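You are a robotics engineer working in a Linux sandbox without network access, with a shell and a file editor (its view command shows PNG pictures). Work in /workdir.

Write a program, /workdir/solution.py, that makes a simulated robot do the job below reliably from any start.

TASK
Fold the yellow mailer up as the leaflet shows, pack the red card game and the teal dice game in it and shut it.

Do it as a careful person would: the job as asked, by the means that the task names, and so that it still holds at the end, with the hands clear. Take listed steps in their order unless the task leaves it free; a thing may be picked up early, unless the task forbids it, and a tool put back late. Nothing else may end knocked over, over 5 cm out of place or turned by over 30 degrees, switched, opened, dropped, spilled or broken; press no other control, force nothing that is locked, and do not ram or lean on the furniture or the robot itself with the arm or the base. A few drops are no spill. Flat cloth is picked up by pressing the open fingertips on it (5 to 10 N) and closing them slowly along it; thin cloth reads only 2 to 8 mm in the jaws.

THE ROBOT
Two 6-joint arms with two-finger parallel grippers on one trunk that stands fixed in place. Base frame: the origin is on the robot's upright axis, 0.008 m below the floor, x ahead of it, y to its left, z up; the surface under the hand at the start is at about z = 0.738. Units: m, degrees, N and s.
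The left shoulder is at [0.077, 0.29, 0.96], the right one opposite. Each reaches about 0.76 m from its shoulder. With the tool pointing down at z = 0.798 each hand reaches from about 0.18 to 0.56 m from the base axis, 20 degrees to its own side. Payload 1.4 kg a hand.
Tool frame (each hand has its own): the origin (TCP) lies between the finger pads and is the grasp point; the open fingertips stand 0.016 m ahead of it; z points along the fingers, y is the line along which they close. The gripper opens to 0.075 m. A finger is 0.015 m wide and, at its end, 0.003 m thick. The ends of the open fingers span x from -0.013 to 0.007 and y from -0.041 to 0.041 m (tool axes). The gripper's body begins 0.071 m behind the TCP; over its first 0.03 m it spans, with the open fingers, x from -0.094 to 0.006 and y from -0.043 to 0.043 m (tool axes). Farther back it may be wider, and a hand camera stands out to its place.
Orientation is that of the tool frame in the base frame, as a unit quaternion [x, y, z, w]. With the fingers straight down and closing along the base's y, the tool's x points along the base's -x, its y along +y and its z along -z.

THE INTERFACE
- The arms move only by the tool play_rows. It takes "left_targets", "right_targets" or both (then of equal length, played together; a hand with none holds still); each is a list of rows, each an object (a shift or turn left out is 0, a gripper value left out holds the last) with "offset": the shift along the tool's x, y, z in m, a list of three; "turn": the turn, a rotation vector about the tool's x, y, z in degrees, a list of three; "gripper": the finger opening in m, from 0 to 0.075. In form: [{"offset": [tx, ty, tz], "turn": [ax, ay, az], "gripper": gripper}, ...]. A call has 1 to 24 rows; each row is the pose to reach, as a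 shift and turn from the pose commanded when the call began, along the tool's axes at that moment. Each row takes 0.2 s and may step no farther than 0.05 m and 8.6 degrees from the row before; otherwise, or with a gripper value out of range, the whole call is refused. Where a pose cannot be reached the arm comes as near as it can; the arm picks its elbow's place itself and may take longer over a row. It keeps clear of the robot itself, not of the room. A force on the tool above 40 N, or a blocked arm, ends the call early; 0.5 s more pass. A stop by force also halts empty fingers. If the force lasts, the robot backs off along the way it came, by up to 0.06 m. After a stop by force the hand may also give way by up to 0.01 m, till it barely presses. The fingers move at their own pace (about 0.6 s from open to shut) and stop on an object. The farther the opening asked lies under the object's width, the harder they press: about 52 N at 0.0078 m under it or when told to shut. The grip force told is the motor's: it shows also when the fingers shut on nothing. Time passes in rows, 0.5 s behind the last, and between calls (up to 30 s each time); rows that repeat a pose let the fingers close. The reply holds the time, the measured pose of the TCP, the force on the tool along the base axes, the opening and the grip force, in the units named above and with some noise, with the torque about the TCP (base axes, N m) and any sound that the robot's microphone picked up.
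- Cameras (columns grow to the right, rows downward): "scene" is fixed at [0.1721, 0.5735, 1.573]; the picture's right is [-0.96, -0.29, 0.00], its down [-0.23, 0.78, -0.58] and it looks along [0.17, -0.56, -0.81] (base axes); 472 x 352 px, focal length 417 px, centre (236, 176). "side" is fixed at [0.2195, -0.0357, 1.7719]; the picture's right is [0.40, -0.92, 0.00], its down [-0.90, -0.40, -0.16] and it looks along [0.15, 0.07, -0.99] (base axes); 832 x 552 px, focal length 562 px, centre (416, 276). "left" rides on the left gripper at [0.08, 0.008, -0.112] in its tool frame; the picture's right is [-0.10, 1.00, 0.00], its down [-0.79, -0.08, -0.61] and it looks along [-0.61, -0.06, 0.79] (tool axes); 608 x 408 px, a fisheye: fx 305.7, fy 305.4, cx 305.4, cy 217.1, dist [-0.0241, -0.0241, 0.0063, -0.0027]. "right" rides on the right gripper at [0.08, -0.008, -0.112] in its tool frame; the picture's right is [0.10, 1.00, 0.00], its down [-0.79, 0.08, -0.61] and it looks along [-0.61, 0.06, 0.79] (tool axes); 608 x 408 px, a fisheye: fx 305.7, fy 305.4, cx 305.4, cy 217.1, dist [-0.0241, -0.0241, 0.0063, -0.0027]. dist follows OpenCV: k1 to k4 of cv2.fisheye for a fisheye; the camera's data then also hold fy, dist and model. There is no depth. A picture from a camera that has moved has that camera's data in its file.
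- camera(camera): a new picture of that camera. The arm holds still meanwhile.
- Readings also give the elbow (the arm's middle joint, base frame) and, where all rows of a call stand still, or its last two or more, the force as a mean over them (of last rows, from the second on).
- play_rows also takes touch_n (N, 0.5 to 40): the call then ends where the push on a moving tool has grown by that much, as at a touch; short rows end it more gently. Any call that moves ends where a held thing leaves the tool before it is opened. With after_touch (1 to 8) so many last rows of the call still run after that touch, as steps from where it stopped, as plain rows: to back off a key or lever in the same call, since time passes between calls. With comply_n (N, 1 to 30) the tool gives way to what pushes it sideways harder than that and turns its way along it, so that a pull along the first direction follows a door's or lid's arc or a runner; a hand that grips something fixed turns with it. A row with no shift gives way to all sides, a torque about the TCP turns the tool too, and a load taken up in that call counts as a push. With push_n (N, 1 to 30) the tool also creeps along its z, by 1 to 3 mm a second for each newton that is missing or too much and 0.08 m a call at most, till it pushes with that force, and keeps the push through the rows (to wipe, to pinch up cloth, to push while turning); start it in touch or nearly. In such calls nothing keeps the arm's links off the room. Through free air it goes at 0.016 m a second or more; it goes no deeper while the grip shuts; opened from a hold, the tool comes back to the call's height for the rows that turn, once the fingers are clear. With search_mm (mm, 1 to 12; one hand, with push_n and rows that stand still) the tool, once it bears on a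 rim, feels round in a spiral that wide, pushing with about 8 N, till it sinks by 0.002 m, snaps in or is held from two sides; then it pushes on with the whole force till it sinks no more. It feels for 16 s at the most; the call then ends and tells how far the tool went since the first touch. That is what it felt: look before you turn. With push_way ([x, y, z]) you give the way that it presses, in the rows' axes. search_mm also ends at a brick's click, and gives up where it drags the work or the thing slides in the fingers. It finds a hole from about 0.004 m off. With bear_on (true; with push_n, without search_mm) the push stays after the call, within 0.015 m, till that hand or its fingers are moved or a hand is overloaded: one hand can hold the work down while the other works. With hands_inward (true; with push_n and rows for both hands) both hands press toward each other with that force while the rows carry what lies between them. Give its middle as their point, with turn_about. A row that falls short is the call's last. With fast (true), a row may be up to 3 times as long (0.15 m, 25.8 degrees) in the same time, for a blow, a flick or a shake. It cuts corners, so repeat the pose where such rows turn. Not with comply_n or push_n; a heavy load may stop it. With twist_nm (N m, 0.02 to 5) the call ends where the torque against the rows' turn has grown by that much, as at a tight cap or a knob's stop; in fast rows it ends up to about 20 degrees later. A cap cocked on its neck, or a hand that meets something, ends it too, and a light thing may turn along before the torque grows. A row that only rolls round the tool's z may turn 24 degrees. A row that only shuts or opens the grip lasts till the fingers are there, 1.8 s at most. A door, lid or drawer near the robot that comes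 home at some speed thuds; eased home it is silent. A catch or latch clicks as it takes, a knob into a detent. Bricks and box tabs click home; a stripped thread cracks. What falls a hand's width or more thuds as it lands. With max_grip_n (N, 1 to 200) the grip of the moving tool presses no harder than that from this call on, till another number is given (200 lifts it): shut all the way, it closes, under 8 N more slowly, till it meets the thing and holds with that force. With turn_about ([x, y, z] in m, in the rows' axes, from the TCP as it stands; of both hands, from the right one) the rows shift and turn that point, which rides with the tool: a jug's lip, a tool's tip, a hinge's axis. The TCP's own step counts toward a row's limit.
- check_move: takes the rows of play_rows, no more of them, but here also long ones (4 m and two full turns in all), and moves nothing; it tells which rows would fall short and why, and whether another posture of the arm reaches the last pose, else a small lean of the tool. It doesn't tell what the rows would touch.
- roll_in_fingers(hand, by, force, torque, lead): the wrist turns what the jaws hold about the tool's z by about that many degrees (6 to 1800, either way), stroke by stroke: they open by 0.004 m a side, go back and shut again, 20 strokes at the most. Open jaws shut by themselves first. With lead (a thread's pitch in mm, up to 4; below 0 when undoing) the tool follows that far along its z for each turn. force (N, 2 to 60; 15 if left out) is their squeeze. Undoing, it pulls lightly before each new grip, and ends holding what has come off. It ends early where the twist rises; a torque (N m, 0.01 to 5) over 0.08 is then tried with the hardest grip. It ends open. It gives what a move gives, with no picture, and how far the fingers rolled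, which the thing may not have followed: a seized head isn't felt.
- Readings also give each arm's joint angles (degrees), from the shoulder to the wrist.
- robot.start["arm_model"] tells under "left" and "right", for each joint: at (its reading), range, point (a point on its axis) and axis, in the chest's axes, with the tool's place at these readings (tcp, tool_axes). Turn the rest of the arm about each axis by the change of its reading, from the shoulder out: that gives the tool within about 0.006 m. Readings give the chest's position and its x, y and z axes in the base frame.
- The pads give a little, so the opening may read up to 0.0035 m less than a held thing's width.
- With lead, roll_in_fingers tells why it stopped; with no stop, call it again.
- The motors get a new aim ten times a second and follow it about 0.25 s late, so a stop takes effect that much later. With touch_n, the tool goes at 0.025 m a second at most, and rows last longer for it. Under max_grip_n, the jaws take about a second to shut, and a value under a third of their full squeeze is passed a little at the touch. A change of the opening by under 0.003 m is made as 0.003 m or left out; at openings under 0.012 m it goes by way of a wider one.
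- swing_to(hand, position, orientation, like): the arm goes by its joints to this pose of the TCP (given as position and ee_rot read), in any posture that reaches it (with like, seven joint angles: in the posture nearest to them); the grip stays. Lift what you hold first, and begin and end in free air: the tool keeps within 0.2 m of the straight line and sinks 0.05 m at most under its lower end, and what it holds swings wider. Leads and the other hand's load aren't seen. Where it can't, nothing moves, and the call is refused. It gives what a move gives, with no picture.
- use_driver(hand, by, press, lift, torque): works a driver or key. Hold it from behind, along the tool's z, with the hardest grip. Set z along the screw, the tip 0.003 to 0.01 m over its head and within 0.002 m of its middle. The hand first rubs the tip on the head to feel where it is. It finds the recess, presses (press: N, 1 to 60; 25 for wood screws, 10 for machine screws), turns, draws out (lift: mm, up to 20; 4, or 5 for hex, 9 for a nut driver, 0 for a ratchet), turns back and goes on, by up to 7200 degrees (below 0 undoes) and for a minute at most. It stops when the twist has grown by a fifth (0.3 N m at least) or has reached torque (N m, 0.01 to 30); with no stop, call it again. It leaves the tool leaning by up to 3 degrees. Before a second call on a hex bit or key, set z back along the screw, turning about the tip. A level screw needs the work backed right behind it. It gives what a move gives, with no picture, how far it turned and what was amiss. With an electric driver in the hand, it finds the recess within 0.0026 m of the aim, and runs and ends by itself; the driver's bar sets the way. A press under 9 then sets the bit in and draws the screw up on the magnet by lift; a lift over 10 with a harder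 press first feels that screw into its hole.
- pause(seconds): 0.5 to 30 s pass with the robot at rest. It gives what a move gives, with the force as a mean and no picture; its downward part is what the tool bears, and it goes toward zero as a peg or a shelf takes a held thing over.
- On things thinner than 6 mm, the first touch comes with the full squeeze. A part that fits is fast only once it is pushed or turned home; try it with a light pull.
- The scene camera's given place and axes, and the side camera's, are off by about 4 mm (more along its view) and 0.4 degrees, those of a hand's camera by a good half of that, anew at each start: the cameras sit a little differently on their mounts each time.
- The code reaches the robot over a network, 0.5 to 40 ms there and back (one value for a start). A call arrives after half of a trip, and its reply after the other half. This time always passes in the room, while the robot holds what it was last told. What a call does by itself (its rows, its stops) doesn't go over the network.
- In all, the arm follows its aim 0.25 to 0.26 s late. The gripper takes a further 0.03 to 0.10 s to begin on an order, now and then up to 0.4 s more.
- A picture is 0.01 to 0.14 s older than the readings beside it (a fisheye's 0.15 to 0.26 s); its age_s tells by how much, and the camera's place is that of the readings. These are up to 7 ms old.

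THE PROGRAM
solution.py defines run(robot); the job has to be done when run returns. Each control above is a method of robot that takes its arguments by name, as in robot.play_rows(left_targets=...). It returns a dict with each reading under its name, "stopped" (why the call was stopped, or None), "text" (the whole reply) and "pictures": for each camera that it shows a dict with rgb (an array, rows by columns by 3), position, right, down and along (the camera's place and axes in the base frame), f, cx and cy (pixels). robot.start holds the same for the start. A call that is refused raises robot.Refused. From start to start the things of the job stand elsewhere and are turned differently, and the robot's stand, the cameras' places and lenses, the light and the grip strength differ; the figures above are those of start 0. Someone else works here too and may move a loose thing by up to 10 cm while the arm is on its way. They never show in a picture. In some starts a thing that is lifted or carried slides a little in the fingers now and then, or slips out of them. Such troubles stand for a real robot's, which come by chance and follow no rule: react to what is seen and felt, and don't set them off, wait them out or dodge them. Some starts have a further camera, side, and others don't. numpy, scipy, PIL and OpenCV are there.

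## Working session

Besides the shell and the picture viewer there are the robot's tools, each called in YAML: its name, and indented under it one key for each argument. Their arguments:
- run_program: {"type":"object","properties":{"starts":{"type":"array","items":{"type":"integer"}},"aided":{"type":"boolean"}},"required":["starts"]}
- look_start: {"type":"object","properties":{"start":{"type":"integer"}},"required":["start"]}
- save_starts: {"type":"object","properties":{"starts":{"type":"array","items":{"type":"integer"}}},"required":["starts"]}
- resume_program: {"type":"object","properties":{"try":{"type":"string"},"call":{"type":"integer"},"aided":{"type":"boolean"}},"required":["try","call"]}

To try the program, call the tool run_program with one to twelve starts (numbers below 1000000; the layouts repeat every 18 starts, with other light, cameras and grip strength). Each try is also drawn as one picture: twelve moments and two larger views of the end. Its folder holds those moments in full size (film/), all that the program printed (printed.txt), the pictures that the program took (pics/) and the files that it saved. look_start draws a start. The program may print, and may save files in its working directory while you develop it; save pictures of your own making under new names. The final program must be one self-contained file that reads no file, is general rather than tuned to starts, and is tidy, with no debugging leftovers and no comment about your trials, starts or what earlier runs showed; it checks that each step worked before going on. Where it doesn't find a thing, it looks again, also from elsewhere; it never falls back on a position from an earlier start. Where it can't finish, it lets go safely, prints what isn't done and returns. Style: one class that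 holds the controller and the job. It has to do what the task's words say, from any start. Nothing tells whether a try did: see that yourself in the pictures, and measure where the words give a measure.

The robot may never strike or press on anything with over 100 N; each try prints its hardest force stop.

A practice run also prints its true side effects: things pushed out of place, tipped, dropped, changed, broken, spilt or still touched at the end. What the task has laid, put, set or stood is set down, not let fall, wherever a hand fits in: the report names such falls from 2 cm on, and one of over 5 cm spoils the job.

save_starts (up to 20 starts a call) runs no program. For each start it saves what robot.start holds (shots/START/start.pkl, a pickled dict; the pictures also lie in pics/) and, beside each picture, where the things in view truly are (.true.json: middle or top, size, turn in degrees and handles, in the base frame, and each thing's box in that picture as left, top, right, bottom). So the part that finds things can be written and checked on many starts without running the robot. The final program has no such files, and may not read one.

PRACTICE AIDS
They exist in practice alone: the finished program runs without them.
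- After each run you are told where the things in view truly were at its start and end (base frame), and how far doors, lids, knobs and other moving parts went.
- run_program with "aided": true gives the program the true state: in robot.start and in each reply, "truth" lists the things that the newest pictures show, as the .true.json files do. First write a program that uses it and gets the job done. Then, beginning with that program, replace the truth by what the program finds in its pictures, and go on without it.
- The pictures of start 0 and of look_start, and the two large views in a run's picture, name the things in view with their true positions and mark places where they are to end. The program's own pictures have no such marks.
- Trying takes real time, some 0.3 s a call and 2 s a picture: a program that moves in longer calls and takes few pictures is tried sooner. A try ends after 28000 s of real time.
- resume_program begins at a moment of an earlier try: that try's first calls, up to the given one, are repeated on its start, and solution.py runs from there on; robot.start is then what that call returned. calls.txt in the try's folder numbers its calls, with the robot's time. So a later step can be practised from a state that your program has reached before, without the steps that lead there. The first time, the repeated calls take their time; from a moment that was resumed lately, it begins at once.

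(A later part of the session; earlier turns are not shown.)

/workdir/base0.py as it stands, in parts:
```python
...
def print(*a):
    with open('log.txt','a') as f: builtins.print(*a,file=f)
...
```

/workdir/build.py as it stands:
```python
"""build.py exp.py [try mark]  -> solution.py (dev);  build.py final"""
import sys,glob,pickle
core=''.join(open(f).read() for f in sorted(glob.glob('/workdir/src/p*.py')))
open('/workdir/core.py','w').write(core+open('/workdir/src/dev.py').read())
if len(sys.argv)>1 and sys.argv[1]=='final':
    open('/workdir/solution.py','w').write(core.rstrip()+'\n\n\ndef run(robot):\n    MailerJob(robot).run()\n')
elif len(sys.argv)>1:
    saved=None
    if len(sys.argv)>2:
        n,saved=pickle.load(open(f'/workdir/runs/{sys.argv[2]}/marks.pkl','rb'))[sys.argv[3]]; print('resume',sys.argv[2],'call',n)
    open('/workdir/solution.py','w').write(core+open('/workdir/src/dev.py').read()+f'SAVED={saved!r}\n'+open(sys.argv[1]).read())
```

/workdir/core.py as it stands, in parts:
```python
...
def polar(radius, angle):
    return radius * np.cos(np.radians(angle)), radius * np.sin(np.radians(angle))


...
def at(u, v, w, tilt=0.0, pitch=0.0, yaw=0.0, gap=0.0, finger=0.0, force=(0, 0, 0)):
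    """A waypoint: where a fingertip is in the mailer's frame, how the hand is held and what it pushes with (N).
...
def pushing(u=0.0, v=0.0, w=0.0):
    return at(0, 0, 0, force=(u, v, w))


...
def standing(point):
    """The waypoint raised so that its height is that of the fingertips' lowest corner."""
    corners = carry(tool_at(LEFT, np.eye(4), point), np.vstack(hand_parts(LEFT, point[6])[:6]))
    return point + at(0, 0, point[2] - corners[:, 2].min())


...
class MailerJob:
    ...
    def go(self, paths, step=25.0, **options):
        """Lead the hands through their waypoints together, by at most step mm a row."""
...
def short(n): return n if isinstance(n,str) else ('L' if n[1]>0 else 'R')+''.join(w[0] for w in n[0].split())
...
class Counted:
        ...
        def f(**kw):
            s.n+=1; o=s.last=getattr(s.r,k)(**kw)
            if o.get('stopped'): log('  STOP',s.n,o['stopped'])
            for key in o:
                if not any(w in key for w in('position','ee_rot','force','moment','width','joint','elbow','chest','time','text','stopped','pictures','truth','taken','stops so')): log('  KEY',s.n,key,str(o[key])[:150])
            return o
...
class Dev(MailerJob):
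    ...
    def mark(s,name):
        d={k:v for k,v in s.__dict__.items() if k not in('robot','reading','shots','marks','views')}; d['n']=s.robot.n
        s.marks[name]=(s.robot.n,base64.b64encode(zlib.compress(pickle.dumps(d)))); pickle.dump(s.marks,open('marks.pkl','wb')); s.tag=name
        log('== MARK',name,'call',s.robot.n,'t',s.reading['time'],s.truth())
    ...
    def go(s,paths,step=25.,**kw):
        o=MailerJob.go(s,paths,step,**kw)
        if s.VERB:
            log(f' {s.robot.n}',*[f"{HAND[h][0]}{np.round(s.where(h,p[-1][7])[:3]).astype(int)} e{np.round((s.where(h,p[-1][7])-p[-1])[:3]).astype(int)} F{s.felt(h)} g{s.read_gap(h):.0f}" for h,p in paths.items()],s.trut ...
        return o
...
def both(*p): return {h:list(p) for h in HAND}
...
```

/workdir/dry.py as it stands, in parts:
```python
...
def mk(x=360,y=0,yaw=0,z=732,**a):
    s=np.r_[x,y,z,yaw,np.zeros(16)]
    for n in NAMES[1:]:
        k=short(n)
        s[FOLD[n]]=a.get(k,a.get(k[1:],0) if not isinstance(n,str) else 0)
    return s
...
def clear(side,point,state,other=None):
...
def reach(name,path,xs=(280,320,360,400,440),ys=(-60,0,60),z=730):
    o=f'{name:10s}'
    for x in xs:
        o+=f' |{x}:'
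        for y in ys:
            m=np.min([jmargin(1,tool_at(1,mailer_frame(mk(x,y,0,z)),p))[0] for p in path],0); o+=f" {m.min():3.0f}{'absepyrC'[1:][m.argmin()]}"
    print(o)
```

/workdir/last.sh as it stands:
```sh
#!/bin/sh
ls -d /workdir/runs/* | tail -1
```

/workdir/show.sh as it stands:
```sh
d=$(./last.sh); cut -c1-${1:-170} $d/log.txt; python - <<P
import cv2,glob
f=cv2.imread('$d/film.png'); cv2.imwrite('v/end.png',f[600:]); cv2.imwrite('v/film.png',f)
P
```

```bash
cd /workdir && cat src/p3_vis.py && cat e4.py e5.py dry.py
```

```text
    # ---- Seeing the mailer

    def shoot(self, side):
        """A picture from a hand camera, with its corrected pose, its yellow parts and the robot masked out."""
        lens = self.robot.camera(camera=HAND[side])['pictures'][HAND[side]]
        given = pose(np.c_[lens['right'], lens['down'], lens['along']], 1000 * np.asarray(lens['position']))
        given[:3, :3] = Rotation.from_matrix(given[:3, :3]).as_matrix()
        mount = np.linalg.inv(self.read_tool(side)) @ given
        view = {'lens': lens, 'mount': mount, 'joints': self.read_joints(side),
                'pose': self.tool(side) @ nudged(mount, self.error[side][11:])}
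        red, green, blue = cv2.split(cv2.GaussianBlur(lens['rgb'].astype(np.float32), (0, 0), 0.8) + 4)
        view['colours'] = red, green, blue
        view['yellow'] = ramp(1 - blue / green, 0.4, 0.52) * ramp(green / red, 0.55, 0.63)
        view['chroma'] = green - blue
        view['shade'] = np.log(red + green)
        view['hidden'] = self.robot_mask(view, side)
        return view

    def robot_mask(self, view, owner):
        """Where the hands and the other arm stand in a hand camera's picture, or its lens shows nothing."""
        lens = view['lens']
        mask = np.ones(lens['rgb'].shape[:2], np.uint8)
        cv2.circle(mask, (int(lens['cx']), int(lens['cy'])), int(0.94 * lens['f']), 0, -1)
        for side in HAND:
            parts = hand_parts(side, self.read_gap(side))
            parts = [carry(self.tool(side), part) for part in (parts[:-1] if side == owner else parts)]
            if side != owner:
                joints = arm_chain(side, self.read_joints(side))[1]
                joints.append(joints[-1] + 85 * unit((joints[-1] - joints[0]) * [1, 1, 0]))
                around = 52 * np.r_[np.eye(3), -np.eye(3)]
                parts += [np.r_[a + around, b + around] for a, b in zip(joints, joints[1:])]
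            for part in parts:
                points = (part[:, None] + part[None]).reshape(-1, 3) / 2
                points = points[unit(points - view['pose'][:3, 3]) @ view['pose'][:3, 2] > 0.1]
                if len(points):
                    cv2.fillConvexPoly(mask, cv2.convexHull(project(view, points).astype(np.int32)), 1)
        return cv2.dilate(mask, np.ones((17, 17), np.uint8)).astype(np.float32)

    @staticmethod
    def visible_rims(view, poses, chosen=slice(None)):
        """The samples of the panels' rims that should show as edges in a view."""
        panel, eye = RIM_PANEL[chosen], view['pose'][:3, 3]
        axes = poses[panel, :3, :3]
        place = np.einsum('nij,nj->ni', axes, RIM_PLACE[chosen]) + poses[panel, :3, 3]
        outward, face = np.einsum('nij,nj->ni', axes, RIM_OUTWARD[chosen]), axes[:, :, 2]
        across = unit(np.cross(place - eye, np.cross(face, outward)))
        across *= np.sign((across * outward).sum(1, keepdims=True))
        distance = np.linalg.norm(place - eye, axis=1)
        inner, inner_reach = first_hit(poses, eye, unit(place - 2 * across - eye))
        outer, outer_reach = first_hit(poses, eye, unit(place + 3.5 * across - eye))
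        parallel = np.abs((poses[outer, :3, 2] * face).sum(1)) > 0.9
        keep = (inner == panel) & ((outer < 0) | (~parallel & (outer_reach > distance - 8)))
        place = place + face * np.sign(((eye - place) * face).sum(1, keepdims=True)) * CARD / 2
        pixel = project(view, place)
        keep &= sample(view['hidden'], pixel, 1.0) < 0.5
        place, across, pixel = place[keep], across[keep], pixel[keep]
        along = unit(project(view, place + np.cross(face, outward)[keep]) - pixel)
        normal = along[:, ::-1] * [1, -1]
        scale = ((project(view, place + across) - pixel) * normal).sum(1)
        return {'panel': panel[keep], 'place': place, 'across': across, 'pixel': pixel, 'scale': np.abs(scale),
                'normal': normal * np.sign(scale)[:, None], 'outline': outer[keep] < 0}

    @staticmethod
    def edge_strength(view, rims, span):
        """How much like the expected edge the picture looks at each half pixel across each rim sample."""
        offsets = np.arange(-span - 3, span + 3.1, 0.5)
        pixels = rims['pixel'][:, None] + offsets[:, None] * rims['normal'][:, None]
        yellow, chroma, shade = (sample(view[key], pixels) for key in ('yellow', 'chroma', 'shade'))
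        seen = sample(view['hidden'], pixels, 1.0) < 0.5
        inside, outside = yellow[:, :-12], yellow[:, 12:]
        drop = (chroma[:, 3:-9] - chroma[:, 9:-3]) / (np.maximum(chroma, 0).max(1, keepdims=True) + 10)
        outline = np.maximum(drop, 0) * inside * (1 - outside)
        inner = np.tanh(5 * np.abs(shade[:, 3:-9] - shade[:, 9:-3])) * inside * outside
        return offsets[6:-6], np.where(rims['outline'][:, None], outline, inner) * seen[:, :-12] * seen[:, 12:]

    def align(self, views, state, spread, slack, spans):
        """Fit the mailer's state, and the views' poses, to the edges in the pictures.

        spread and slack say how far the state and a view's pose may be off; spans are the pixels searched
        in each pass. Gives the state, and for each view its fitted pose, that pose's weight and the rims.
        """
        free = np.flatnonzero(spread)
        prior = 1 / np.r_[spread[free], np.tile(slack, len(views))] ** 2
        change, fitted, results = np.zeros(len(prior)), state.copy(), []
        for span in spans:
            poses, pivots, axes = panel_poses(fitted)
            rows, misses, weights, results = [], [], [], []
            for k, view in enumerate(views):
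                own = slice(len(free) + 6 * k, len(free) + 6 * k + 6)
                view = dict(view, pose=nudged(view['pose'], change[own]))
                rims = self.visible_rims(view, poses)
                offsets, strength = self.edge_strength(view, rims, span)
                best = (strength * np.exp(-0.5 * (offsets / span) ** 2)).argmax(1)
                near = strength ** 2 * (np.abs(offsets - offsets[best][:, None]) < 1.1) + 1e-12
                rims['miss'] = near @ offsets / near.sum(1)
                rims['found'] = strength[np.arange(len(best)), best] > 0.25
                push = rims['across'] * rims['scale'][:, None]
                swings = np.radians(np.einsum('npi,ni->np', np.cross(axes, rims['place'][:, None] - pivots), push))
                row = np.zeros((len(push), len(prior)))
                row[:, :len(free)] = np.c_[push, swings * MOVED_BY[rims['panel']]][:, free]
                row[:, own] = -np.c_[push, np.radians(np.cross(rims['place'] - view['pose'][:3, 3], push))]
                rows.append(row)
                misses.append(rims['miss'])
                weights.append(rims['found'] * np.where(rims['outline'], 0.5, 0.1))
                results.append({'own': own, 'rims': rims})
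            rows, misses, weights = np.vstack(rows), np.concatenate(misses), np.concatenate(weights)
            step = np.zeros(len(prior))
            for width in span * np.array([0.6, 0.4, 0.25, 0.25]):
                weighted = rows.T * weights / (1 + ((misses - rows @ step) / width) ** 2) ** 2 * min(1, 5 / span)
                step = np.linalg.solve(weighted @ rows + np.diag(prior), weighted @ misses - prior * change)
            change += step
            fitted[free] = state[free] + change[:len(free)]
            for view, result in zip(views, results):
                own = result['own']
                result.update(pose=nudged(view['pose'], change[own]), weight=weighted[own] @ rows[:, own])
        return fitted, results

    @staticmethod
    def agreement(results, panels=None, within=1.5):
        """The share of the expected edge samples that lie on an edge in the pictures, and their number."""
        hits = []
        for rims in (result['rims'] for result in results):
            counted = rims['outline'] if panels is None else np.isin(rims['panel'], [NAMES.index(p) for p in panels])
            hits += list((rims['found'] & (np.abs(rims['miss']) < within))[counted])
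        return sum(hits) / max(len(hits), 1), sum(hits)

    def search_table(self, views, state):
        """Place the mailer, folded as in state, where the pictures show yellow over the table."""
        cell = 6.0
        grid = np.stack(np.meshgrid(np.arange(-200, 1000, cell), np.arange(-750, 750, cell), [state[2]],
                                    indexing='ij'), -1)[:, :, 0]
        evidence = np.zeros(grid.shape[:2], np.float32)
        for view in views:
            pixels = project(view, grid)
            evidence += (2 * sample(view['yellow'], pixels) - 1) * (sample(view['hidden'], pixels, 1.0) < 0.5)
        patch = np.stack(np.meshgrid(*[np.arange(-52, 53) * cell] * 2, [0.0], indexing='ij'), -1)[:, :, 0]
        best, found = -np.inf, state.copy()
        for yaw in range(-180, 180, 3):
            flat = np.clip(patch @ turn(Z, yaw) * 2 + 640, 0, 1279).astype(int)
            shape = (CHART[flat[..., 0], flat[..., 1]] >= 0).astype(np.float32)
            _, score, _, (column, row) = cv2.minMaxLoc(cv2.matchTemplate(evidence, shape, cv2.TM_CCORR))
            if score > best:
                best, found[:3], found[3] = score, grid[row + 52, column + 52], yaw
        return found

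    def sight_blank(self, view):
        """The camera's pose as the flat blank's outline tells it, or None if that outline isn't seen."""
        _, results = self.align([view], self.state, np.zeros(len(self.state)), np.r_[25, 25, 25, 5, 5, 5],
                                (45, 45, 35, 25, 18, 12, 8, 5, 3, 3))
        share, count = self.agreement(results)
        if share < 0.6 or count < 70:
            return None
        floor = np.diag([0.7, 0.7, 0.7, 0.17, 0.17, 0.17]) ** 2
        doubt = np.linalg.inv(results[0]['weight'] + 1e-6 * np.eye(6)) + floor
        return {'joints': view['joints'], 'mount': view['mount'], 'weight': np.linalg.cholesky(np.linalg.inv(doubt)).T,
                'seen': np.linalg.inv(self.frame) @ results[0]['pose']}

    @staticmethod
    def sight_fingers(views):
        """A corner of each open fingertip, and the pixel where it shows in the hand's own pictures."""
        zoom, view, found = 4, dict(views[0], pose=views[0]['mount']), []
        chroma = np.mean([one['chroma'] for one in views], 0)
        for jaw in (1, -1):
            outline = np.array([(6, 37.7, 16), (6, 40.4, 16), (6, 43.8, -6), (-27, 37.8, -6), (-5, 37.8, 16)])
            pixels = project(view, outline * [1, jaw, 1])
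            shape = np.ones((24 * zoom, 28 * zoom), np.float32)
            cv2.fillPoly(shape, [np.round((pixels - pixels[0] + [14, 8]) * zoom).astype(np.int32)], 0)
            window = cv2.resize(cv2.getRectSubPix(chroma, (80, 80), pixels[0].tolist()), None, fx=zoom, fy=zoom)
            _, score, _, place = cv2.minMaxLoc(cv2.matchTemplate(window, shape, cv2.TM_CCOEFF_NORMED))
            if score > 0.85:
                found.append((view, outline[0] * [1, jaw, 1], pixels[0] + (np.array(place) + 0.5) / zoom - [26, 32]))
        return found

    def fit_arms(self, sightings, fingertips=()):
        """Find both arms' errors and the blank's place from the cameras' poses over the blank."""
        def unpack(x):
            return {side: ARM_ERROR + part * ARM_SPREAD for side, part in zip(HAND, np.split(x[4:], 2))}

        def misfit(x):
            error, frame, out = unpack(x), mailer_frame(x), [x[4:]]
            for side, (view, corner, pixel) in fingertips:
                out.append((project(dict(view, pose=nudged(view['mount'], error[side][11:])), corner) - pixel) / 0.5)
            for side, one in sightings:
                camera = true_tool(side, one['joints'], error[side]) @ nudged(one['mount'], error[side][11:])
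                out.append(one['weight'] @ difference(camera, frame @ one['seen']))
            return np.concatenate(out)

        start = np.concatenate([self.state[:4]] + [(self.error[side] - ARM_ERROR) / ARM_SPREAD for side in HAND])
        result = least_squares(misfit, start, method='lm', ftol=1e-4)
        self.state[:4], self.error = result.x[:4], unpack(result.x)
        return np.sqrt(np.mean(result.fun[-6 * len(sightings):].reshape(-1, 6) ** 2, axis=1))

def experiment(j):
    j.VERB=True; W=-1
    H=standing(at(-15,20,3,40,30,100))
    p=standing(at(128,102,0,22,0,90))
    j.go({W:[p+at(0,0,80),p+at(0,0,12)],-W:[H+at(0,0,80),H+at(0,0,12)]})
    j.go({W:[p,p+pushing(w=-1)],-W:[H,H+pushing(w=-13)]},step=10)
    q=p+at(-5,-5,0)
    j.go({W:[q+pushing(-2,0,-.5),q+pushing(-6,0,-.5),q+pushing(-6,0,0),q+pushing(-6,0,.3),q+pushing(-6,0,.6),q+pushing(-6,0,1)]},step=5)
    def arc(a,N=0,T=0):
        c,s=polar(1,a); return at(67+56*c,97,p[2]+56*s,22+a/8,min(a*.7,28),90,force=(-N*c-T*s,0,-N*s+T*c))
    for a in (8,16,30,45,60,78):
        j.go({W:[arc(a,6,1.2+min(a,17+.4*a)*.04)]},step=5)
    j.mark('lifted')
    j.go({W:[arc(78),arc(55),arc(35),arc(30)+at(5,8,5),arc(30)+at(0,30,50)]},step=8); j.mark('pried')
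    def arc(a,off=0):
        c,s=polar(1,a); return at(64+63*c+1.5*s+6,72+off,1.5+63*s-4*c,55,0)
    j.go({W:[at(128,175,70,55,0),at(128,175,9,55,0),at(130,135,9,55,0)]})
    for q in (at(132,110,9,55,0),at(132,90,10,55,0),arc(16)): j.go({W:[q]},step=10)
    j.mark('under')
    j.shove({W:[arc(a) for a in (35,50,65,80,95,110,120,120)]},limit=8)
    j.mark('up')
def experiment(j):
    j.calibrate(); j.mark('cal')
    p=standing(at(90,157,0,5,15,0,30,1))
    j.go(both(p+at(0,0,80),p+at(0,0,12)))
    j.go(both(p+pushing(w=-1.5)),step=10)
    j.go(both(p+at(0,-8.5,0,force=(0,-2,-1.5)),p+at(0,-8.5,0,force=(0,-5,-1.5))),step=5)
    P=[]
    for a in (10,20,35,50):
        c,s=polar(58.5,a); P.append(p+at(0,c-67,s,a/2,force=(0,-4.5+a/25,0)))
    def A(): a=true_angles(j.robot.last); return '%.0f/%.0f'%(a.get(('back ear',1),-99),a.get(('back ear',-1),-99))
    j.go(both(*P),step=6); o=A()
    j.go(both(p+at(0,c-67,s,a/2),p+at(0,5,s,a/2),at(90,158,25,45,15,0,0,1)),step=12); o+='>'+A()
    def arc(a,r=42):
        c,s=polar(1,a); return at(88,90+r*c+4*s,1.5+r*s-4*c,np.interp(a,(60,150),(45,15)),10)
    cur=30
    for top in (90,130,160,185):
        j.go(both(*[arc(a) for a in np.linspace(cur,top,8)]),step=10); t=np.array([0,*polar(1,top+90)])
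        o+='  '+A()+'(%.0f)'%np.mean([(j.target(h)-j.where(h))[:3]@t for h in HAND])
        cur=top*.4; j.go(both(*[arc(a) for a in np.linspace(top,cur,6)],arc(cur,66)),step=15); o+='>'+A()
    log(o); j.mark('ears')
"""dry run of motion code: reach and clearance of every row"""
from core import *
from scipy.spatial import cKDTree
def cloud(part,n=4):
    t=np.linspace(0,1,n)[:,None,None,None]; return np.unique(np.round((part[:,None]*t+part[None]*(1-t)).reshape(-1,3),1),axis=0)
_C={}
def clouds(side,gap):
    k=(side,round(gap/5))
    if k not in _C:
        P=hand_parts(side,k[1]*5); st=np.linspace([-15,side*4,-105],[70,side*7,-118],8)
        f=np.vstack([cloud(p,5) for p in P[:6]])
        _C[k]=dict(tip=f[f[:,2]>=-8],fin=f[f[:,2]<-8],body=np.vstack([cloud(P[6],7),cloud(P[7],5)]),cam=np.vstack([cloud(P[8],3),st]))
    return _C[k]
g=np.stack(np.meshgrid(np.arange(-126,304,3.),np.arange(-219,220,3.),[1.5],indexing='ij'),-1).reshape(-1,3)
lab=CHART[(g[:,0]*2+640).astype(int),(g[:,1]*2+640).astype(int)]; FLAT=np.vstack([g[lab>=0],RIM_PLACE]); LAB=np.r_[lab[lab>=0],RIM_PANEL]
def card(state):
    P=panel_poses(state)[0]; return np.einsum('nij,nj->ni',P[LAB,:3,:3],FLAT)+P[LAB,:3,3]
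def mk(x=360,y=0,yaw=0,z=732,**a):
    s=np.r_[x,y,z,yaw,np.zeros(16)]
    for n in NAMES[1:]:
        k=short(n)
        s[FOLD[n]]=a.get(k,a.get(k[1:],0) if not isinstance(n,str) else 0)
    return s
def armpts(side,q):
    p=arm_chain(side,q)[1]; r=unit(np.cross(np.cross(p[3]-p[2],Z) if 0 else turn(Z,-side*q[0])@Y,p[2]-p[3]))
    return np.vstack([np.linspace(p[1],p[2],8),np.linspace(p[2],p[3],3),np.linspace(p[3],p[3]+80*r,3)])
def jmargin(side,T):
    q=arm_joints(side,T); m=np.minimum(q-JOINT_RANGE[0]-[0,0,14,0,0,0],JOINT_RANGE[1]-q); miss=np.linalg.norm(arm_chain(side,q)[0][:3,3]-T[:3,3])
    if miss>.1: m[2]=-miss
    A=armpts(side,q); d=np.linalg.norm(np.c_[np.maximum(A[:,0]-165,0),np.maximum(A[:,2]-870,0)],axis=1).min()-38
    c=clouds(side,0); A=carry(T,np.vstack([c['body'],c['cam']])); d=min(d,np.maximum(A[:,0]-165,A[:,2]-870).min())
    return np.r_[m,d],q
def clear(side,point,state,other=None):
    F=mailer_frame(state); T=tool_at(side,F,point); tree=cKDTree(card(state)); o=''
    C={k:carry(T,v) for k,v in clouds(side,point[6]).items()}
    for k,v in C.items():
        d,i=tree.query(v); a=d.argmin(); o+=f' {k}:{d[a]-1.5:.0f}{short(NAMES[LAB[i[a]]])}'
    m,q=jmargin(side,T); A=armpts(side,q); d,i=tree.query(A); o+=f' arm:{d.min()-38:.0f}'
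    o+=f" low:{min(C[k][:,2].min() for k in('fin','body','cam'))-state[2]:.0f}/{A[:,2].min()-38-state[2]:.0f}"
    if other is not None:
        T2=tool_at(-side,F,other); t2=cKDTree(carry(T2,np.vstack(list(clouds(-side,other[6]).values())))); B=armpts(-side,arm_joints(-side,T2)); al=np.vstack(list(C.values()))
        o+=f" other:{min(t2.query(al)[0].min(),t2.query(A)[0].min()-38,cKDTree(B).query(al)[0].min()-38,cKDTree(B).query(A)[0].min()-76):.0f}"
    print(np.round(point[:7]).astype(int),o,'q',np.round(q).astype(int))
def reach(name,path,xs=(280,320,360,400,440),ys=(-60,0,60),z=730):
    o=f'{name:10s}'
    for x in xs:
        o+=f' |{x}:'
        for y in ys:
            m=np.min([jmargin(1,tool_at(1,mailer_frame(mk(x,y,0,z)),p))[0] for p in path],0); o+=f" {m.min():3.0f}{'absepyrC'[1:][m.argmin()]}"
    print(o)
```

View /workdir/start0/pics/000_scene.png

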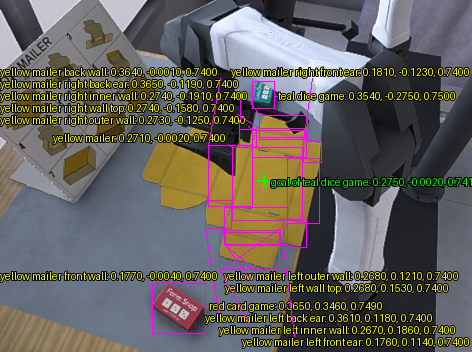

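View /workdir/start0/pics/000_side.png

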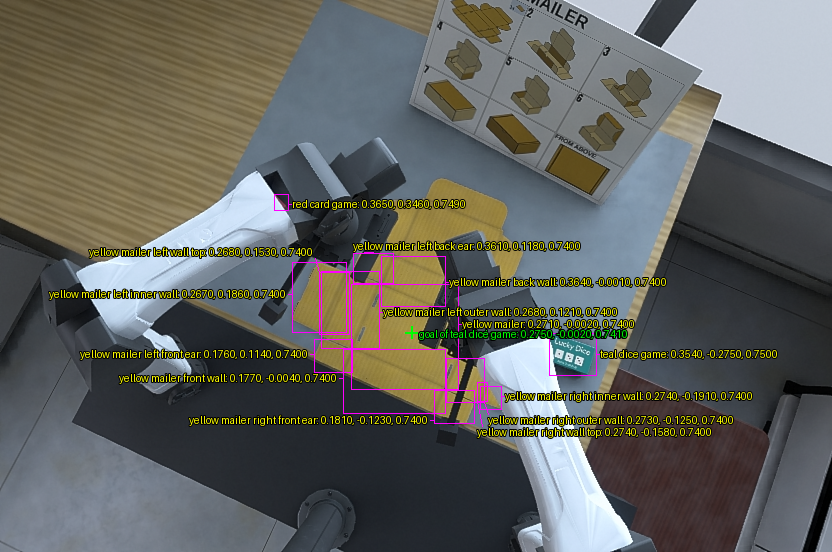

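```bash
cd /workdir
cat > t.py <<'E'
from dry import *
for pit in (20,30,40):
    p=standing(at(192,140,0,5,pit,0,30,1)); reach(f'wing{pit}',[p,p+at(0,0,60),p+at(0,-25,35,22)],xs=(320,360,400,440))
for pit in (10,20,30):
    p=standing(at(185,140,2,50,pit,0)); reach(f'under{pit}',[p,p+at(0,0,60),p+at(0,-70,15)],xs=(320,360,400,440)); clear(1,p,mk(380,Lw=15))
reach('sweep',[at(130,72,20,55,0),at(70,72,63,55,0),at(10,72,25,55,0)],xs=(320,360,400,440))
E
python t.py
```

```text
wing20     |320:  51p  56p  59p |360:  40e  49p  52p |400:  -2e  29e  39e |440: -38e -19e  -5e
wing30     |320:  68p  67e  64e |360:  60e  67s  69y |400:  43e  54e  61e |440:  11e  33e  43e
wing40     |320:  63e  56e  53e |360:  67s  68e  64e |400:  60s  65s  67s |440:  45e  56e  60s
under10    |320:  42y  40y  38y |360:  42y  40y  38y |400:  27e  30e  20e |440: -23e -20e -30e
[185 140   5  50  10   0   0]  tip:9Lw fin:32Lw body:74Lw cam:53Li arm:152 low:17/87 q [ 2 72 59 32 42 14]
under20    |320:  48y  43y  39y |360:  47y  43y  40y |400:  47y  43y  40y |440:  30e  36e  30e
[185 140   6  50  20   0   0]  tip:9Lw fin:31Lw body:73Lw cam:35Li arm:139 low:16/87 q [ 2 62 82  5 45 25]
under30    |320:  54p  49y  43y |360:  54y  48y  43y |400:  53y  48y  43y |440:  49s  48y  44y
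[185 140   6  50  30   0   0]  tip:8Lw fin:29Lw body:68Lbe cam:20Li arm:117 low:13/84 q [  3  57  97 -18  50  33]
sweep      |320:  37y  34y  33y |360:  36y  34y  33y |400:  36y  34y  33y |440: -12e -10e -15e
```

```bash
cd /workdir && cat > e7.py <<'E'
def experiment(j):
    W=-1
    p=standing(at(195,141,0,5,25,0,30,1))
    j.go(both(p+at(0,0,80),p+at(0,0,12)))
    j.VERB=True
    j.go(both(p+pushing(w=-1.5)),step=10)
    j.go(both(p+at(0,-9.5,0,force=(0,-2,-1.5)),p+at(0,-9.5,0,force=(0,-5,-1.5))),step=5)
    P=[]
    for a in (10,20,35,50):
        c,s=polar(49.5,a); P.append(p+at(0,c-59,s,a/2,force=(0,-4.5+a/25,0)))
    j.go(both(*P),step=6)
    j.go(both(p+at(0,c-59,s,a/2),p+at(0,5,s,a/2),at(185,150,40,45,20,0,0,1)),step=12)
    j.mark('pried')
    H=standing(at(-15,20,3,40,30,100)); U=standing(at(190,145,3,50,20))
    j.go({W:[U+at(0,0,30),U+at(0,0,30),U],-W:[at(100,120,90,40,20,50),H+at(0,0,60),H+at(0,0,12)]})
    j.go({-W:[H,H+pushing(w=-13)]},step=10)
    for q in (U+at(0,-28,0),U+at(0,-40,10),U+at(-5,-70,25),at(160,70,35,55,15),at(130,72,30,55,0)): j.go({W:[q]},step=10)
    j.mark('under')
    def arc(a,off=0):
        c,s=polar(1,a); f=.6+a/50; return at(64+61*c+1.5*s+6,72+off,1.5+61*s-4*c,55,0,force=(-f*s,0,f*c))
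    for a in (35,50,65,80,95,110,122): j.go({W:[arc(a)]},step=8)
    j.mark('up')
E
python build.py e7.py 012_start3 drag
```

```text
resume 012_start3 call 36
```

resume_program:
  try: "012_start3"
  call: 36
  aided: true

```text
start 3: the program ran to its end; ended at 72 s after 19 calls; force stops 0; side effects: mailer is still touched; picture: runs/026_start3/film.png
truly, at the start (base frame, m): yellow mailer middle [0.369, -0.066, 0.733], turned -104.0 degrees; red card game middle [0.392, 0.307, 0.743], turned 127.0 degrees; yellow mailer inside top [0.372, -0.067, 0.735], turned -104.0 degrees; teal dice game middle [0.482, -0.372, 0.744], turned -94.0 degrees; yellow mailer left front ear middle [0.307, 0.071, 0.733], turned to -0.0 degrees (shut 90.0, open 0.0); yellow mailer right outer wall middle [0.339, -0.186, 0.733], turned to 0.0 degrees (shut 90.0, open 0.0); yellow mailer right wall top middle [0.332, -0.218, 0.733], turned to 0.0 degrees (shut 90.0, open 0.0); yellow mailer left outer wall middle [0.398, 0.053, 0.733], turned to 0.0 degrees (shut 90.0, open 0.0); yellow mailer right back ear middle [0.43, -0.203, 0.733], turned to 0.0 degrees (shut 90.0, open 0.0); yellow mailer left wall top middle [0.405, 0.085, 0.733], turned to 0.0 degrees (shut 90.0, open 0.0); yellow mailer right inner wall middle [0.324, -0.249, 0.733], turned to 0.0 degrees (shut 90.0, open 0.0); yellow mailer left inner wall middle [0.413, 0.117, 0.733], turned to 0.0 degrees (shut 90.0, open 0.0); yellow mailer right front ear middle [0.251, -0.159, 0.733], turned to -0.0 degrees (shut 90.0, open 0.0); yellow mailer front wall middle [0.278, -0.044, 0.733], turned to 0.0 degrees (shut 90.0, open 0.0); yellow mailer back wall middle [0.46, -0.088, 0.733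], turned to -0.0 degrees (shut 90.0, open 0.0); yellow mailer left back ear middle [0.486, 0.027, 0.733], turned to 0.0 degrees (shut 90.0, open 0.0)
truly, at the end (base frame, m): yellow mailer middle [0.39, -0.044, 0.733], turned -102.0 degrees; red card game middle [0.392, 0.307, 0.743], turned 127.0 degrees; yellow mailer inside top [0.394, -0.045, 0.735], turned -102.0 degrees; teal dice game middle [0.482, -0.372, 0.744], turned -94.0 degrees; yellow mailer right outer wall middle [0.363, -0.164, 0.733], turned to 0.0 degrees (shut 90.0, open 0.0); yellow mailer front wall middle [0.299, -0.024, 0.733], turned to 0.0 degrees (shut 90.0, open 0.0); yellow mailer right wall top middle [0.356, -0.196, 0.733], turned to 0.0 degrees (shut 90.0, open 0.0); yellow mailer right back ear middle [0.454, -0.18, 0.733], turned to 0.0 degrees (shut 90.0, open 0.0); yellow mailer right inner wall middle [0.349, -0.228, 0.733], turned to -0.0 degrees (shut 90.0, open 0.0); yellow mailer left outer wall middle [0.416, 0.076, 0.733], turned to 0.0 degrees (shut 90.0, open 0.0); yellow mailer right front ear middle [0.274, -0.14, 0.733], turned to 0.0 degrees (shut 90.0, open 0.0); yellow mailer left front ear middle [0.325, 0.091, 0.733], turned to 0.0 degrees (shut 90.0, open 0.0); yellow mailer back wall middle [0.481, -0.064, 0.733], turned to -0.0 degrees (shut 90.0, open 0.0); yellow mailer left wall top middle [0.423, 0.108, 0.733], turned to 0.0 degrees (shut 90.0, open 0.0); yellow mailer left back ear middle [0.505, 0.052, 0.733], turned to 0.0 degrees (shut 90.0, open 0.0); yellow mailer left inner wall middle [0.43, 0.14, 0.733], turned to 0.0 degrees (shut 90.0, open 0.0)
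truly, parts that move: yellow mailer left front ear turns from 90 (shut) to 0 (open) degrees: -0 at the start, -0 to -0 on the way, 0 at the end; yellow mailer right outer wall turns from 90 (shut) to 0 (open) degrees: 0 at the start, 0 to 0 on the way, 0 at the end; yellow mailer right wall top turns from 90 (shut) to 0 (open) degrees: 0 at the start, 0 to 0 on the way, 0 at the end; yellow mailer left outer wall turns from 90 (shut) to 0 (open) degrees: 0 at the start, 0 to 0 on the way, 0 at the end; yellow mailer right back ear turns from 90 (shut) to 0 (open) degrees: 0 at the start, 0 to 0 on the way, 0 at the end; yellow mailer left wall top turns from 90 (shut) to 0 (open) degrees: 0 at the start, 0 to 0 on the way, 0 at the end; yellow mailer right inner wall turns from 90 (shut) to 0 (open) degrees: 0 at the start, 0 to 0 on the way, -0 at the end; yellow mailer left inner wall turns from 90 (shut) to 0 (open) degrees: 0 at the start, 0 to 0 on the way, 0 at the end
```

```bash
cd /workdir && ./show.sh
```

```text
 38 l[170 143 2] e[-25 2 0] F[4.2 -0.7 -11.6] g30 r[191 143 3] e[-4 2 0] F[0.4 -0.2 -1.6] g30 M[384 -54 733] -14
 39 l[171 131 2] e[-24 -1 0] F[3.5 -5.2 -10.5] g30 r[191 127 4] e[-4 -4 2] F[1.1 -4.6 -2.7] g31 M[385 -54 733] -13
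 40 l[191 95 39] e[-4 -19 -2] F[-0.8 0.7 1.2] g30 r[191 100 42] e[-4 -13 2] F[-0.1 0.4 0.6] g30 M[390 -44 733] -12
 41 l[185 149 41] e[0 -1 1] F[-0.4 0.4 0.8] g0 r[186 150 40] e[1 0 0] F[-0.1 0. -0.1] g0 
== MARK pried call 41 t 52.3 M[390 -44 733] -12
 42 r[190 145 7] e[0 0 1] F[0.1 -0.1 0.1] g0 l[-15 19 20] e[0 -1 0] F[-0.2 0.4 0.1] g0 
 43 l[-19 22 5] e[-4 2 -2] F[2.3 -1.4 -16.5] g0 
 44 r[189 117 8] e[-1 0 1] F[0.5 -0.3 -0.3] g0 
 45 r[185 105 10] e[-5 0 -7] F[0.3 -0.1 -0.2] g0 
 46 r[182 76 28] e[-3 1 -3] F[-0.1 -0.1 0.1] g0 
 47 r[160 70 35] e[0 0 0] F[0.1 -0.2 -0.3] g0 
 48 r[131 72 30] e[1 0 0] F[-0.8 0.5 -0.3] g0 
== MARK under call 48 t 64.6 M[390 -44 733] -12
 49 r[115 71 33] e[-5 -1 0] F[0.1 -0.2 0.4] g0 
 50 r[101 71 45] e[-10 -1 -1] F[-0. -0.3 -0. ] g0 
 51 r[87 70 55] e[-10 -2 0] F[-0.2 0.2 -0.1] g0 
 52 r[68 71 58] e[-14 -1 -2] F[0. -0. 0.1] g0 
 53 r[49 72 58] e[-17 0 -5] F[-0. -0. -0.2] g0 
 54 r[32 73 53] e[-19 1 -7] F[-0.1 -0.2 -0.5] g0 
 55 r[20 75 46] e[-19 3 -9] F[-0.2 0. -0.4] g0 
== MARK up call 55 t 72.2 M[390 -44 733] -12
END t 72.2 calls 55 M[390 -44 733] -12
```

View /workdir/v/film.png

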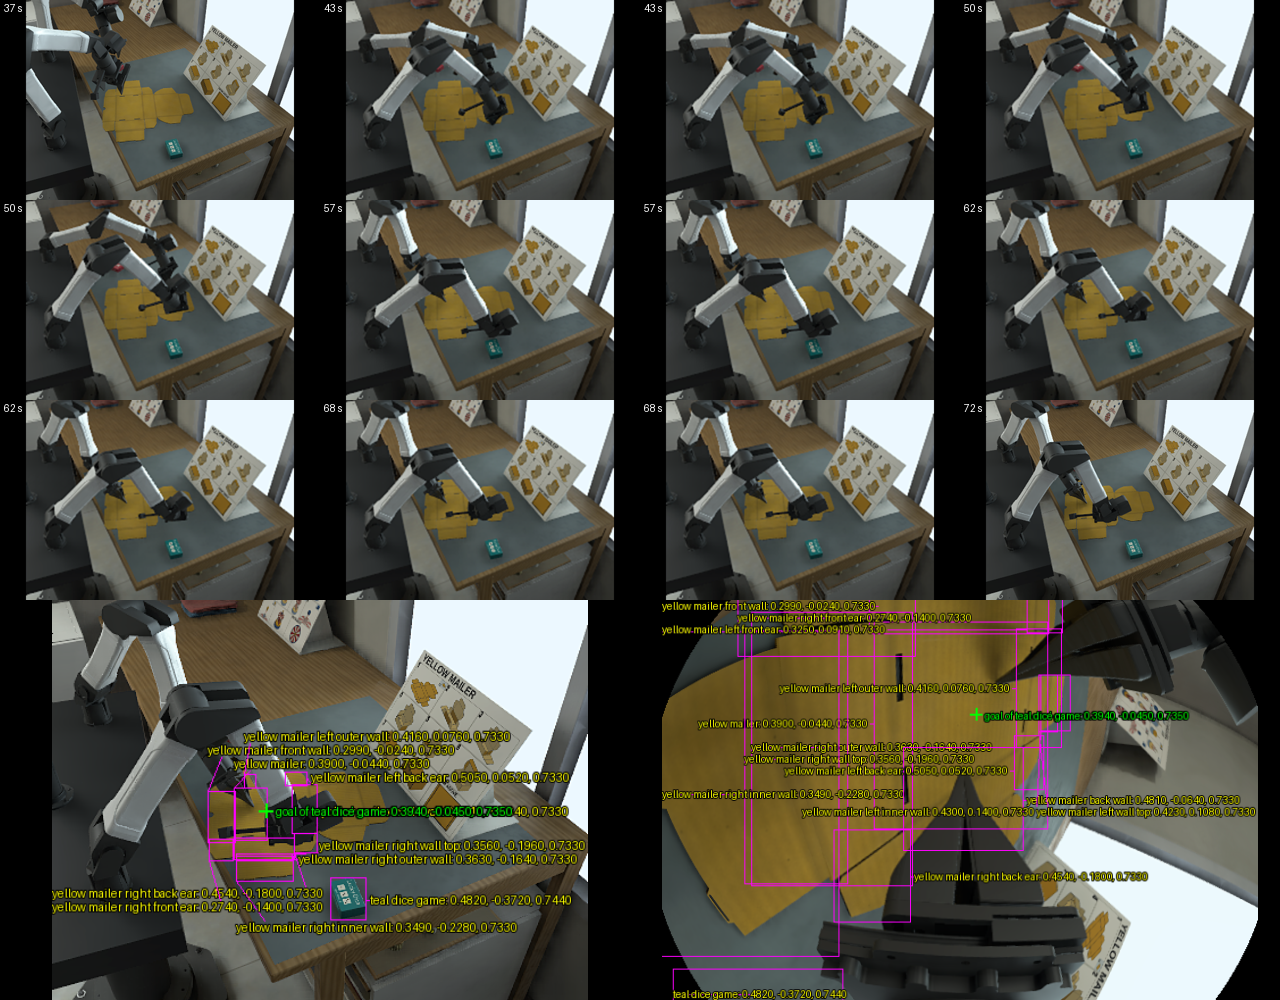

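```bash
cd /workdir && python - <<'E'
s=open('e7.py').read()
s=s.replace("5,25,0,30,1))\n    j.go(both(p+at(0,0,80),p+at(0,0,12)))\n    j.VERB=True","5,36,0,30,1))\n    j.VERB=True\n    j.go(both(p+at(0,0,80),p+at(0,0,35)))\n    j.go(both(p+at(0,0,8)),step=8)")
s=s.replace("(35,50,65,80,95,110,122)","(35,55,80,100,122)")
open('e7.py','w').write(s)
E
cat > fr.py <<'E'
"""fr.py [run dir] i j k ... : crop of film moments -> v/fr.png"""
import sys,glob,cv2,numpy as np,subprocess
a=sys.argv[1:]; d=a.pop(0) if a and not a[0].lstrip('-').isdigit() else subprocess.getoutput('./last.sh')
F=sorted(glob.glob(d+'/film/*')); print([f.split('/')[-1] for f in F] if not a else '')
I=[cv2.imread(F[int(i)]) for i in a]
if I:
    h,w=I[0].shape[:2]; I=[i[int(h*.2):int(h*.85),int(w*.2):int(w*.8)] for i in I]; print(h,w)
    while len(I)>3 and len(I)%3: I.append(I[0]*0)
    cv2.imwrite('v/fr.png',np.vstack([np.hstack(I[k:k+3]) for k in range(0,len(I),3)]))
E
python fr.py; python build.py e7.py 012_start3 drag
```

```text
['00_37s.png', '01_43s.png', '02_43s.png', '03_50s.png', '04_50s.png', '05_57s.png', '06_57s.png', '07_62s.png', '08_62s.png', '09_68s.png', '10_68s.png', '11_72s.png']
resume 012_start3 call 36
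```

resume_program:
  try: "012_start3"
  call: 36
  aided: true

```text
start 3: the program ran to its end; ended at 68 s after 18 calls; force stops 0; side effects: mailer is still touched; picture: runs/027_start3/film.png
truly, at the start (base frame, m): yellow mailer middle [0.369, -0.066, 0.733], turned -104.0 degrees; red card game middle [0.392, 0.307, 0.743], turned 127.0 degrees; yellow mailer inside top [0.372, -0.067, 0.735], turned -104.0 degrees; teal dice game middle [0.482, -0.372, 0.744], turned -94.0 degrees; yellow mailer left front ear middle [0.307, 0.071, 0.733], turned to -0.0 degrees (shut 90.0, open 0.0); yellow mailer right outer wall middle [0.339, -0.186, 0.733], turned to 0.0 degrees (shut 90.0, open 0.0); yellow mailer right wall top middle [0.332, -0.218, 0.733], turned to 0.0 degrees (shut 90.0, open 0.0); yellow mailer left outer wall middle [0.398, 0.053, 0.733], turned to 0.0 degrees (shut 90.0, open 0.0); yellow mailer right back ear middle [0.43, -0.203, 0.733], turned to 0.0 degrees (shut 90.0, open 0.0); yellow mailer left wall top middle [0.405, 0.085, 0.733], turned to 0.0 degrees (shut 90.0, open 0.0); yellow mailer right inner wall middle [0.324, -0.249, 0.733], turned to 0.0 degrees (shut 90.0, open 0.0); yellow mailer left inner wall middle [0.413, 0.117, 0.733], turned to 0.0 degrees (shut 90.0, open 0.0); yellow mailer right front ear middle [0.251, -0.159, 0.733], turned to -0.0 degrees (shut 90.0, open 0.0); yellow mailer front wall middle [0.278, -0.044, 0.733], turned to 0.0 degrees (shut 90.0, open 0.0); yellow mailer back wall middle [0.46, -0.088, 0.733], turned to -0.0 degrees (shut 90.0, open 0.0); yellow mailer left back ear middle [0.486, 0.027, 0.733], turned to 0.0 degrees (shut 90.0, open 0.0)
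truly, at the end (base frame, m): yellow mailer middle [0.381, -0.054, 0.733], turned -103.0 degrees; red card game middle [0.392, 0.307, 0.743], turned 127.0 degrees; yellow mailer inside top [0.385, -0.055, 0.735], turned -103.0 degrees; teal dice game middle [0.482, -0.372, 0.744], turned -94.0 degrees; yellow mailer right outer wall middle [0.353, -0.174, 0.733], turned to 0.1 degrees (shut 90.0, open 0.0); yellow mailer front wall middle [0.291, -0.033, 0.733], turned to 0.0 degrees (shut 90.0, open 0.0); yellow mailer right wall top middle [0.345, -0.206, 0.733], turned to 0.0 degrees (shut 90.0, open 0.0); yellow mailer right back ear middle [0.444, -0.191, 0.733], turned to 0.0 degrees (shut 90.0, open 0.0); yellow mailer left outer wall middle [0.41, 0.065, 0.733], turned to 0.0 degrees (shut 90.0, open 0.0); yellow mailer left front ear middle [0.319, 0.082, 0.733], turned to 0.3 degrees (shut 90.0, open 0.0); yellow mailer right inner wall middle [0.338, -0.237, 0.733], turned to 0.0 degrees (shut 90.0, open 0.0); yellow mailer back wall middle [0.473, -0.076, 0.733], turned to -0.0 degrees (shut 90.0, open 0.0); yellow mailer right front ear middle [0.264, -0.148, 0.733], turned to 0.0 degrees (shut 90.0, open 0.0); yellow mailer left wall top middle [0.417, 0.097, 0.733], turned to -0.0 degrees (shut 90.0, open 0.0); yellow mailer left back ear middle [0.498, 0.04, 0.733], turned to 0.0 degrees (shut 90.0, open 0.0); yellow mailer left inner wall middle [0.425, 0.129, 0.733], turned to -0.0 degrees (shut 90.0, open 0.0)
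truly, parts that move: yellow mailer left front ear turns from 90 (shut) to 0 (open) degrees: -0 at the start, -0 to 0.3 on the way, 0.3 at the end; yellow mailer right outer wall turns from 90 (shut) to 0 (open) degrees: 0 at the start, 0 to 0.1 on the way, 0.1 at the end; yellow mailer right wall top turns from 90 (shut) to 0 (open) degrees: 0 at the start, 0 to 0 on the way, 0 at the end; yellow mailer left outer wall turns from 90 (shut) to 0 (open) degrees: 0 at the start, 0 to 0.1 on the way, 0 at the end; yellow mailer right back ear turns from 90 (shut) to 0 (open) degrees: 0 at the start, 0 to 0 on the way, 0 at the end; yellow mailer left wall top turns from 90 (shut) to 0 (open) degrees: 0 at the start, 0 to 0 on the way, -0 at the end; yellow mailer right inner wall turns from 90 (shut) to 0 (open) degrees: 0 at the start, 0 to 0 on the way, 0 at the end; yellow mailer left inner wall turns from 90 (shut) to 0 (open) degrees: 0 at the start, 0 to 0 on the way, -0 at the end
```

```bash
cd /workdir && ./show.sh; python fr.py 3 5 7 9 10 11
```

```text
 37 l[196 137 42] e[1 -4 4] F[1.2 0.1 -1.8] g30 r[195 141 39] e[0 0 0] F[0.1 -0. -0. ] g30 M[381 -54 733] -13
 38 l[195 138 15] e[0 -3 3] F[0.5 0.2 -0.6] g30 r[194 142 11] e[-1 1 -1] F[-0.1 0.1 0.3] g30 
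 39 l[192 140 5] e[-3 -1 1] F[1. -0. -2.4] g30 r[191 143 4] e[-4 2 0] F[1.2 -0.4 -2.7] g30 
 40 l[192 127 7] e[-3 -5 3] F[0.5 -4.5 -1.8] g30 r[192 125 7] e[-3 -6 3] F[1.7 -4.4 -3.4] g31 Rw=1 M[381 -53 733] -13
 41 l[195 128 32] e[0 14 -10] F[-2.1 -3.4 3.6] g30 r[193 129 30] e[-2 15 -11] F[-1.6 -3.7 3.6] g31 M[383 -54 743] -13 tilt4
 42 l[185 148 40] e[0 -2 0] F[-0.9 0.7 1.1] g0 r[185 150 41] e[0 0 1] F[-0.2 0.2 -0.1] g0 M[381 -54 733] -13
== MARK pried call 42 t 49.8 Rw=1 M[381 -54 733] -13
 43 r[189 145 7] e[-1 0 0] F[0.3 -0.1 0.2] g0 l[-17 20 20] e[-2 0 0] F[1.8 -0.9 -2.8] g0 
 44 l[-20 21 6] e[-5 1 -2] F[2.9 -1.6 -17.1] g0 
 45 r[191 117 9] e[1 0 2] F[0.4 -0.5 -0.8] g0 tuck=-0
 46 r[187 106 11] e[-3 1 -5] F[0. -0.1 0.1] g0 
 47 r[183 76 27] e[-2 1 -5] F[0.4 -0.3 0.2] g0 
 48 r[159 71 32] e[-1 1 -3] F[0.2 -0.4 -0.2] g0 
 49 r[130 72 30] e[0 0 0] F[0.3 -0.5 -0.3] g0 
== MARK under call 49 t 62.1 Rw=1 M[381 -54 733] -13
 50 r[114 71 31] e[-7 -1 -2] F[-0.1 0.3 0.6] g0 
 51 r[98 70 49] e[-8 -2 0] F[-0.3 0.2 0. ] g0 
 52 r[68 72 58] e[-14 0 -3] F[-0.4 -0. -0. ] g0 
 53 r[43 73 56] e[-18 1 -6] F[-0.2 -0.3 -0.3] g0 
 54 r[19 74 46] e[-20 2 -10] F[-0. -0.1 -0.4] g0 
== MARK up call 54 t 68.1 M[381 -54 733] -13
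END t 68.1 calls 54 M[381 -54 733] -13

400 640
```

View /workdir/v/fr.png

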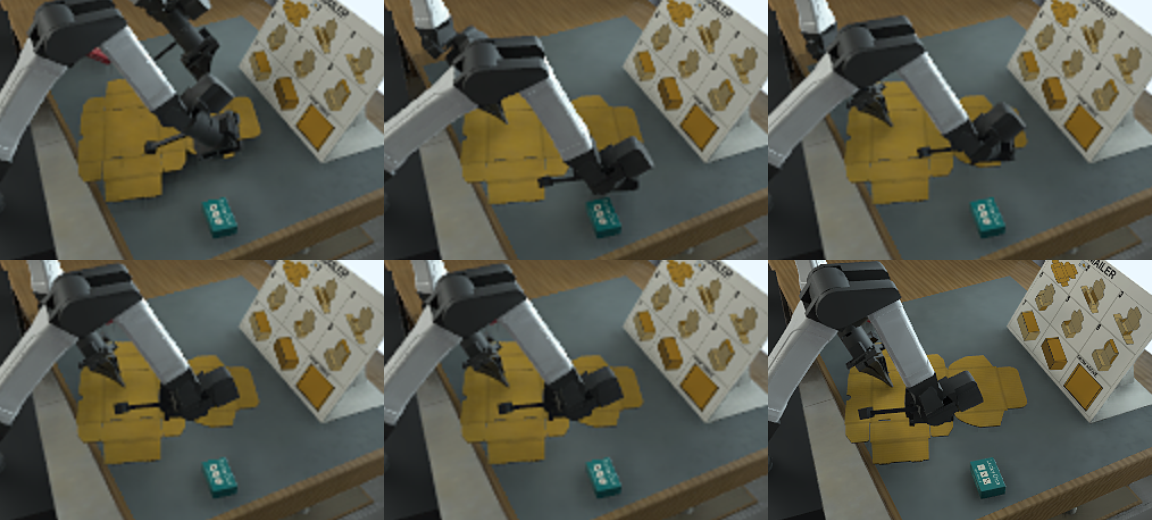

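```bash
cd /workdir
cat > e7.py <<'E'
def experiment(j):
    W=-1
    p=standing(at(197,141,0,5,34,0,30,1)); H=standing(at(185,15,3,22,34,0))
    j.go({W:[p+at(0,0,80),p+at(0,0,35)],-W:[H+at(0,0,80),H+at(0,0,35)]})
    j.go({W:[p+at(0,0,8)],-W:[H+at(0,0,8)]},step=8)
    j.VERB=True
    j.go({W:[p,p+pushing(w=-1.5)],-W:[H,H+pushing(w=-11)]},step=10)
    j.go({W:[p+at(0,-11,0,force=(0,-2,-1.5)),p+at(0,-11,0,force=(0,-5,-1.5))],-W:[H+pushing(w=-11),H+pushing(0,-3,-11)]},step=5)
    P=[]
    for a in (10,20,35,52):
        c,s=polar(49.5,a); P.append(p+at(0,c-60.5,s,a/2,force=(0,-4.5+a/25,.3)))
    j.go({W:P},step=6)
    j.go({W:[p+at(0,c-60,s,a/2),p+at(0,5,s,a/2),at(185,150,40,45,20,0,0,1)],-W:[H+pushing(w=-5),H,H+at(0,0,40)]},step=12)
    j.mark('pried')
    H=standing(at(-15,20,3,40,30,100)); U=standing(at(190,145,3,50,20))
    j.go({W:[U+at(0,0,30),U+at(0,0,20),U],-W:[H+at(0,0,50),H+at(0,0,25),H+at(0,0,8)]},step=15)
    j.go({-W:[H,H+pushing(w=-13)]},step=10)
    for q in (U+at(0,-28,0),U+at(0,-40,10),U+at(-5,-70,25),at(160,70,35,55,15),at(130,72,30,55,0)): j.go({W:[q]},step=10)
    j.mark('under')
    def arc(a,off=0):
        c,s=polar(1,a); f=.6+a/50; return at(64+61*c+1.5*s+6,72+off,1.5+61*s-4*c,55,0,force=(-f*s,0,f*c))
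    for a in (35,55,80,100,122): j.go({W:[arc(a)]},step=8)
    j.mark('up')
E
python build.py e7.py 012_start3 drag
```

```text
resume 012_start3 call 36
```

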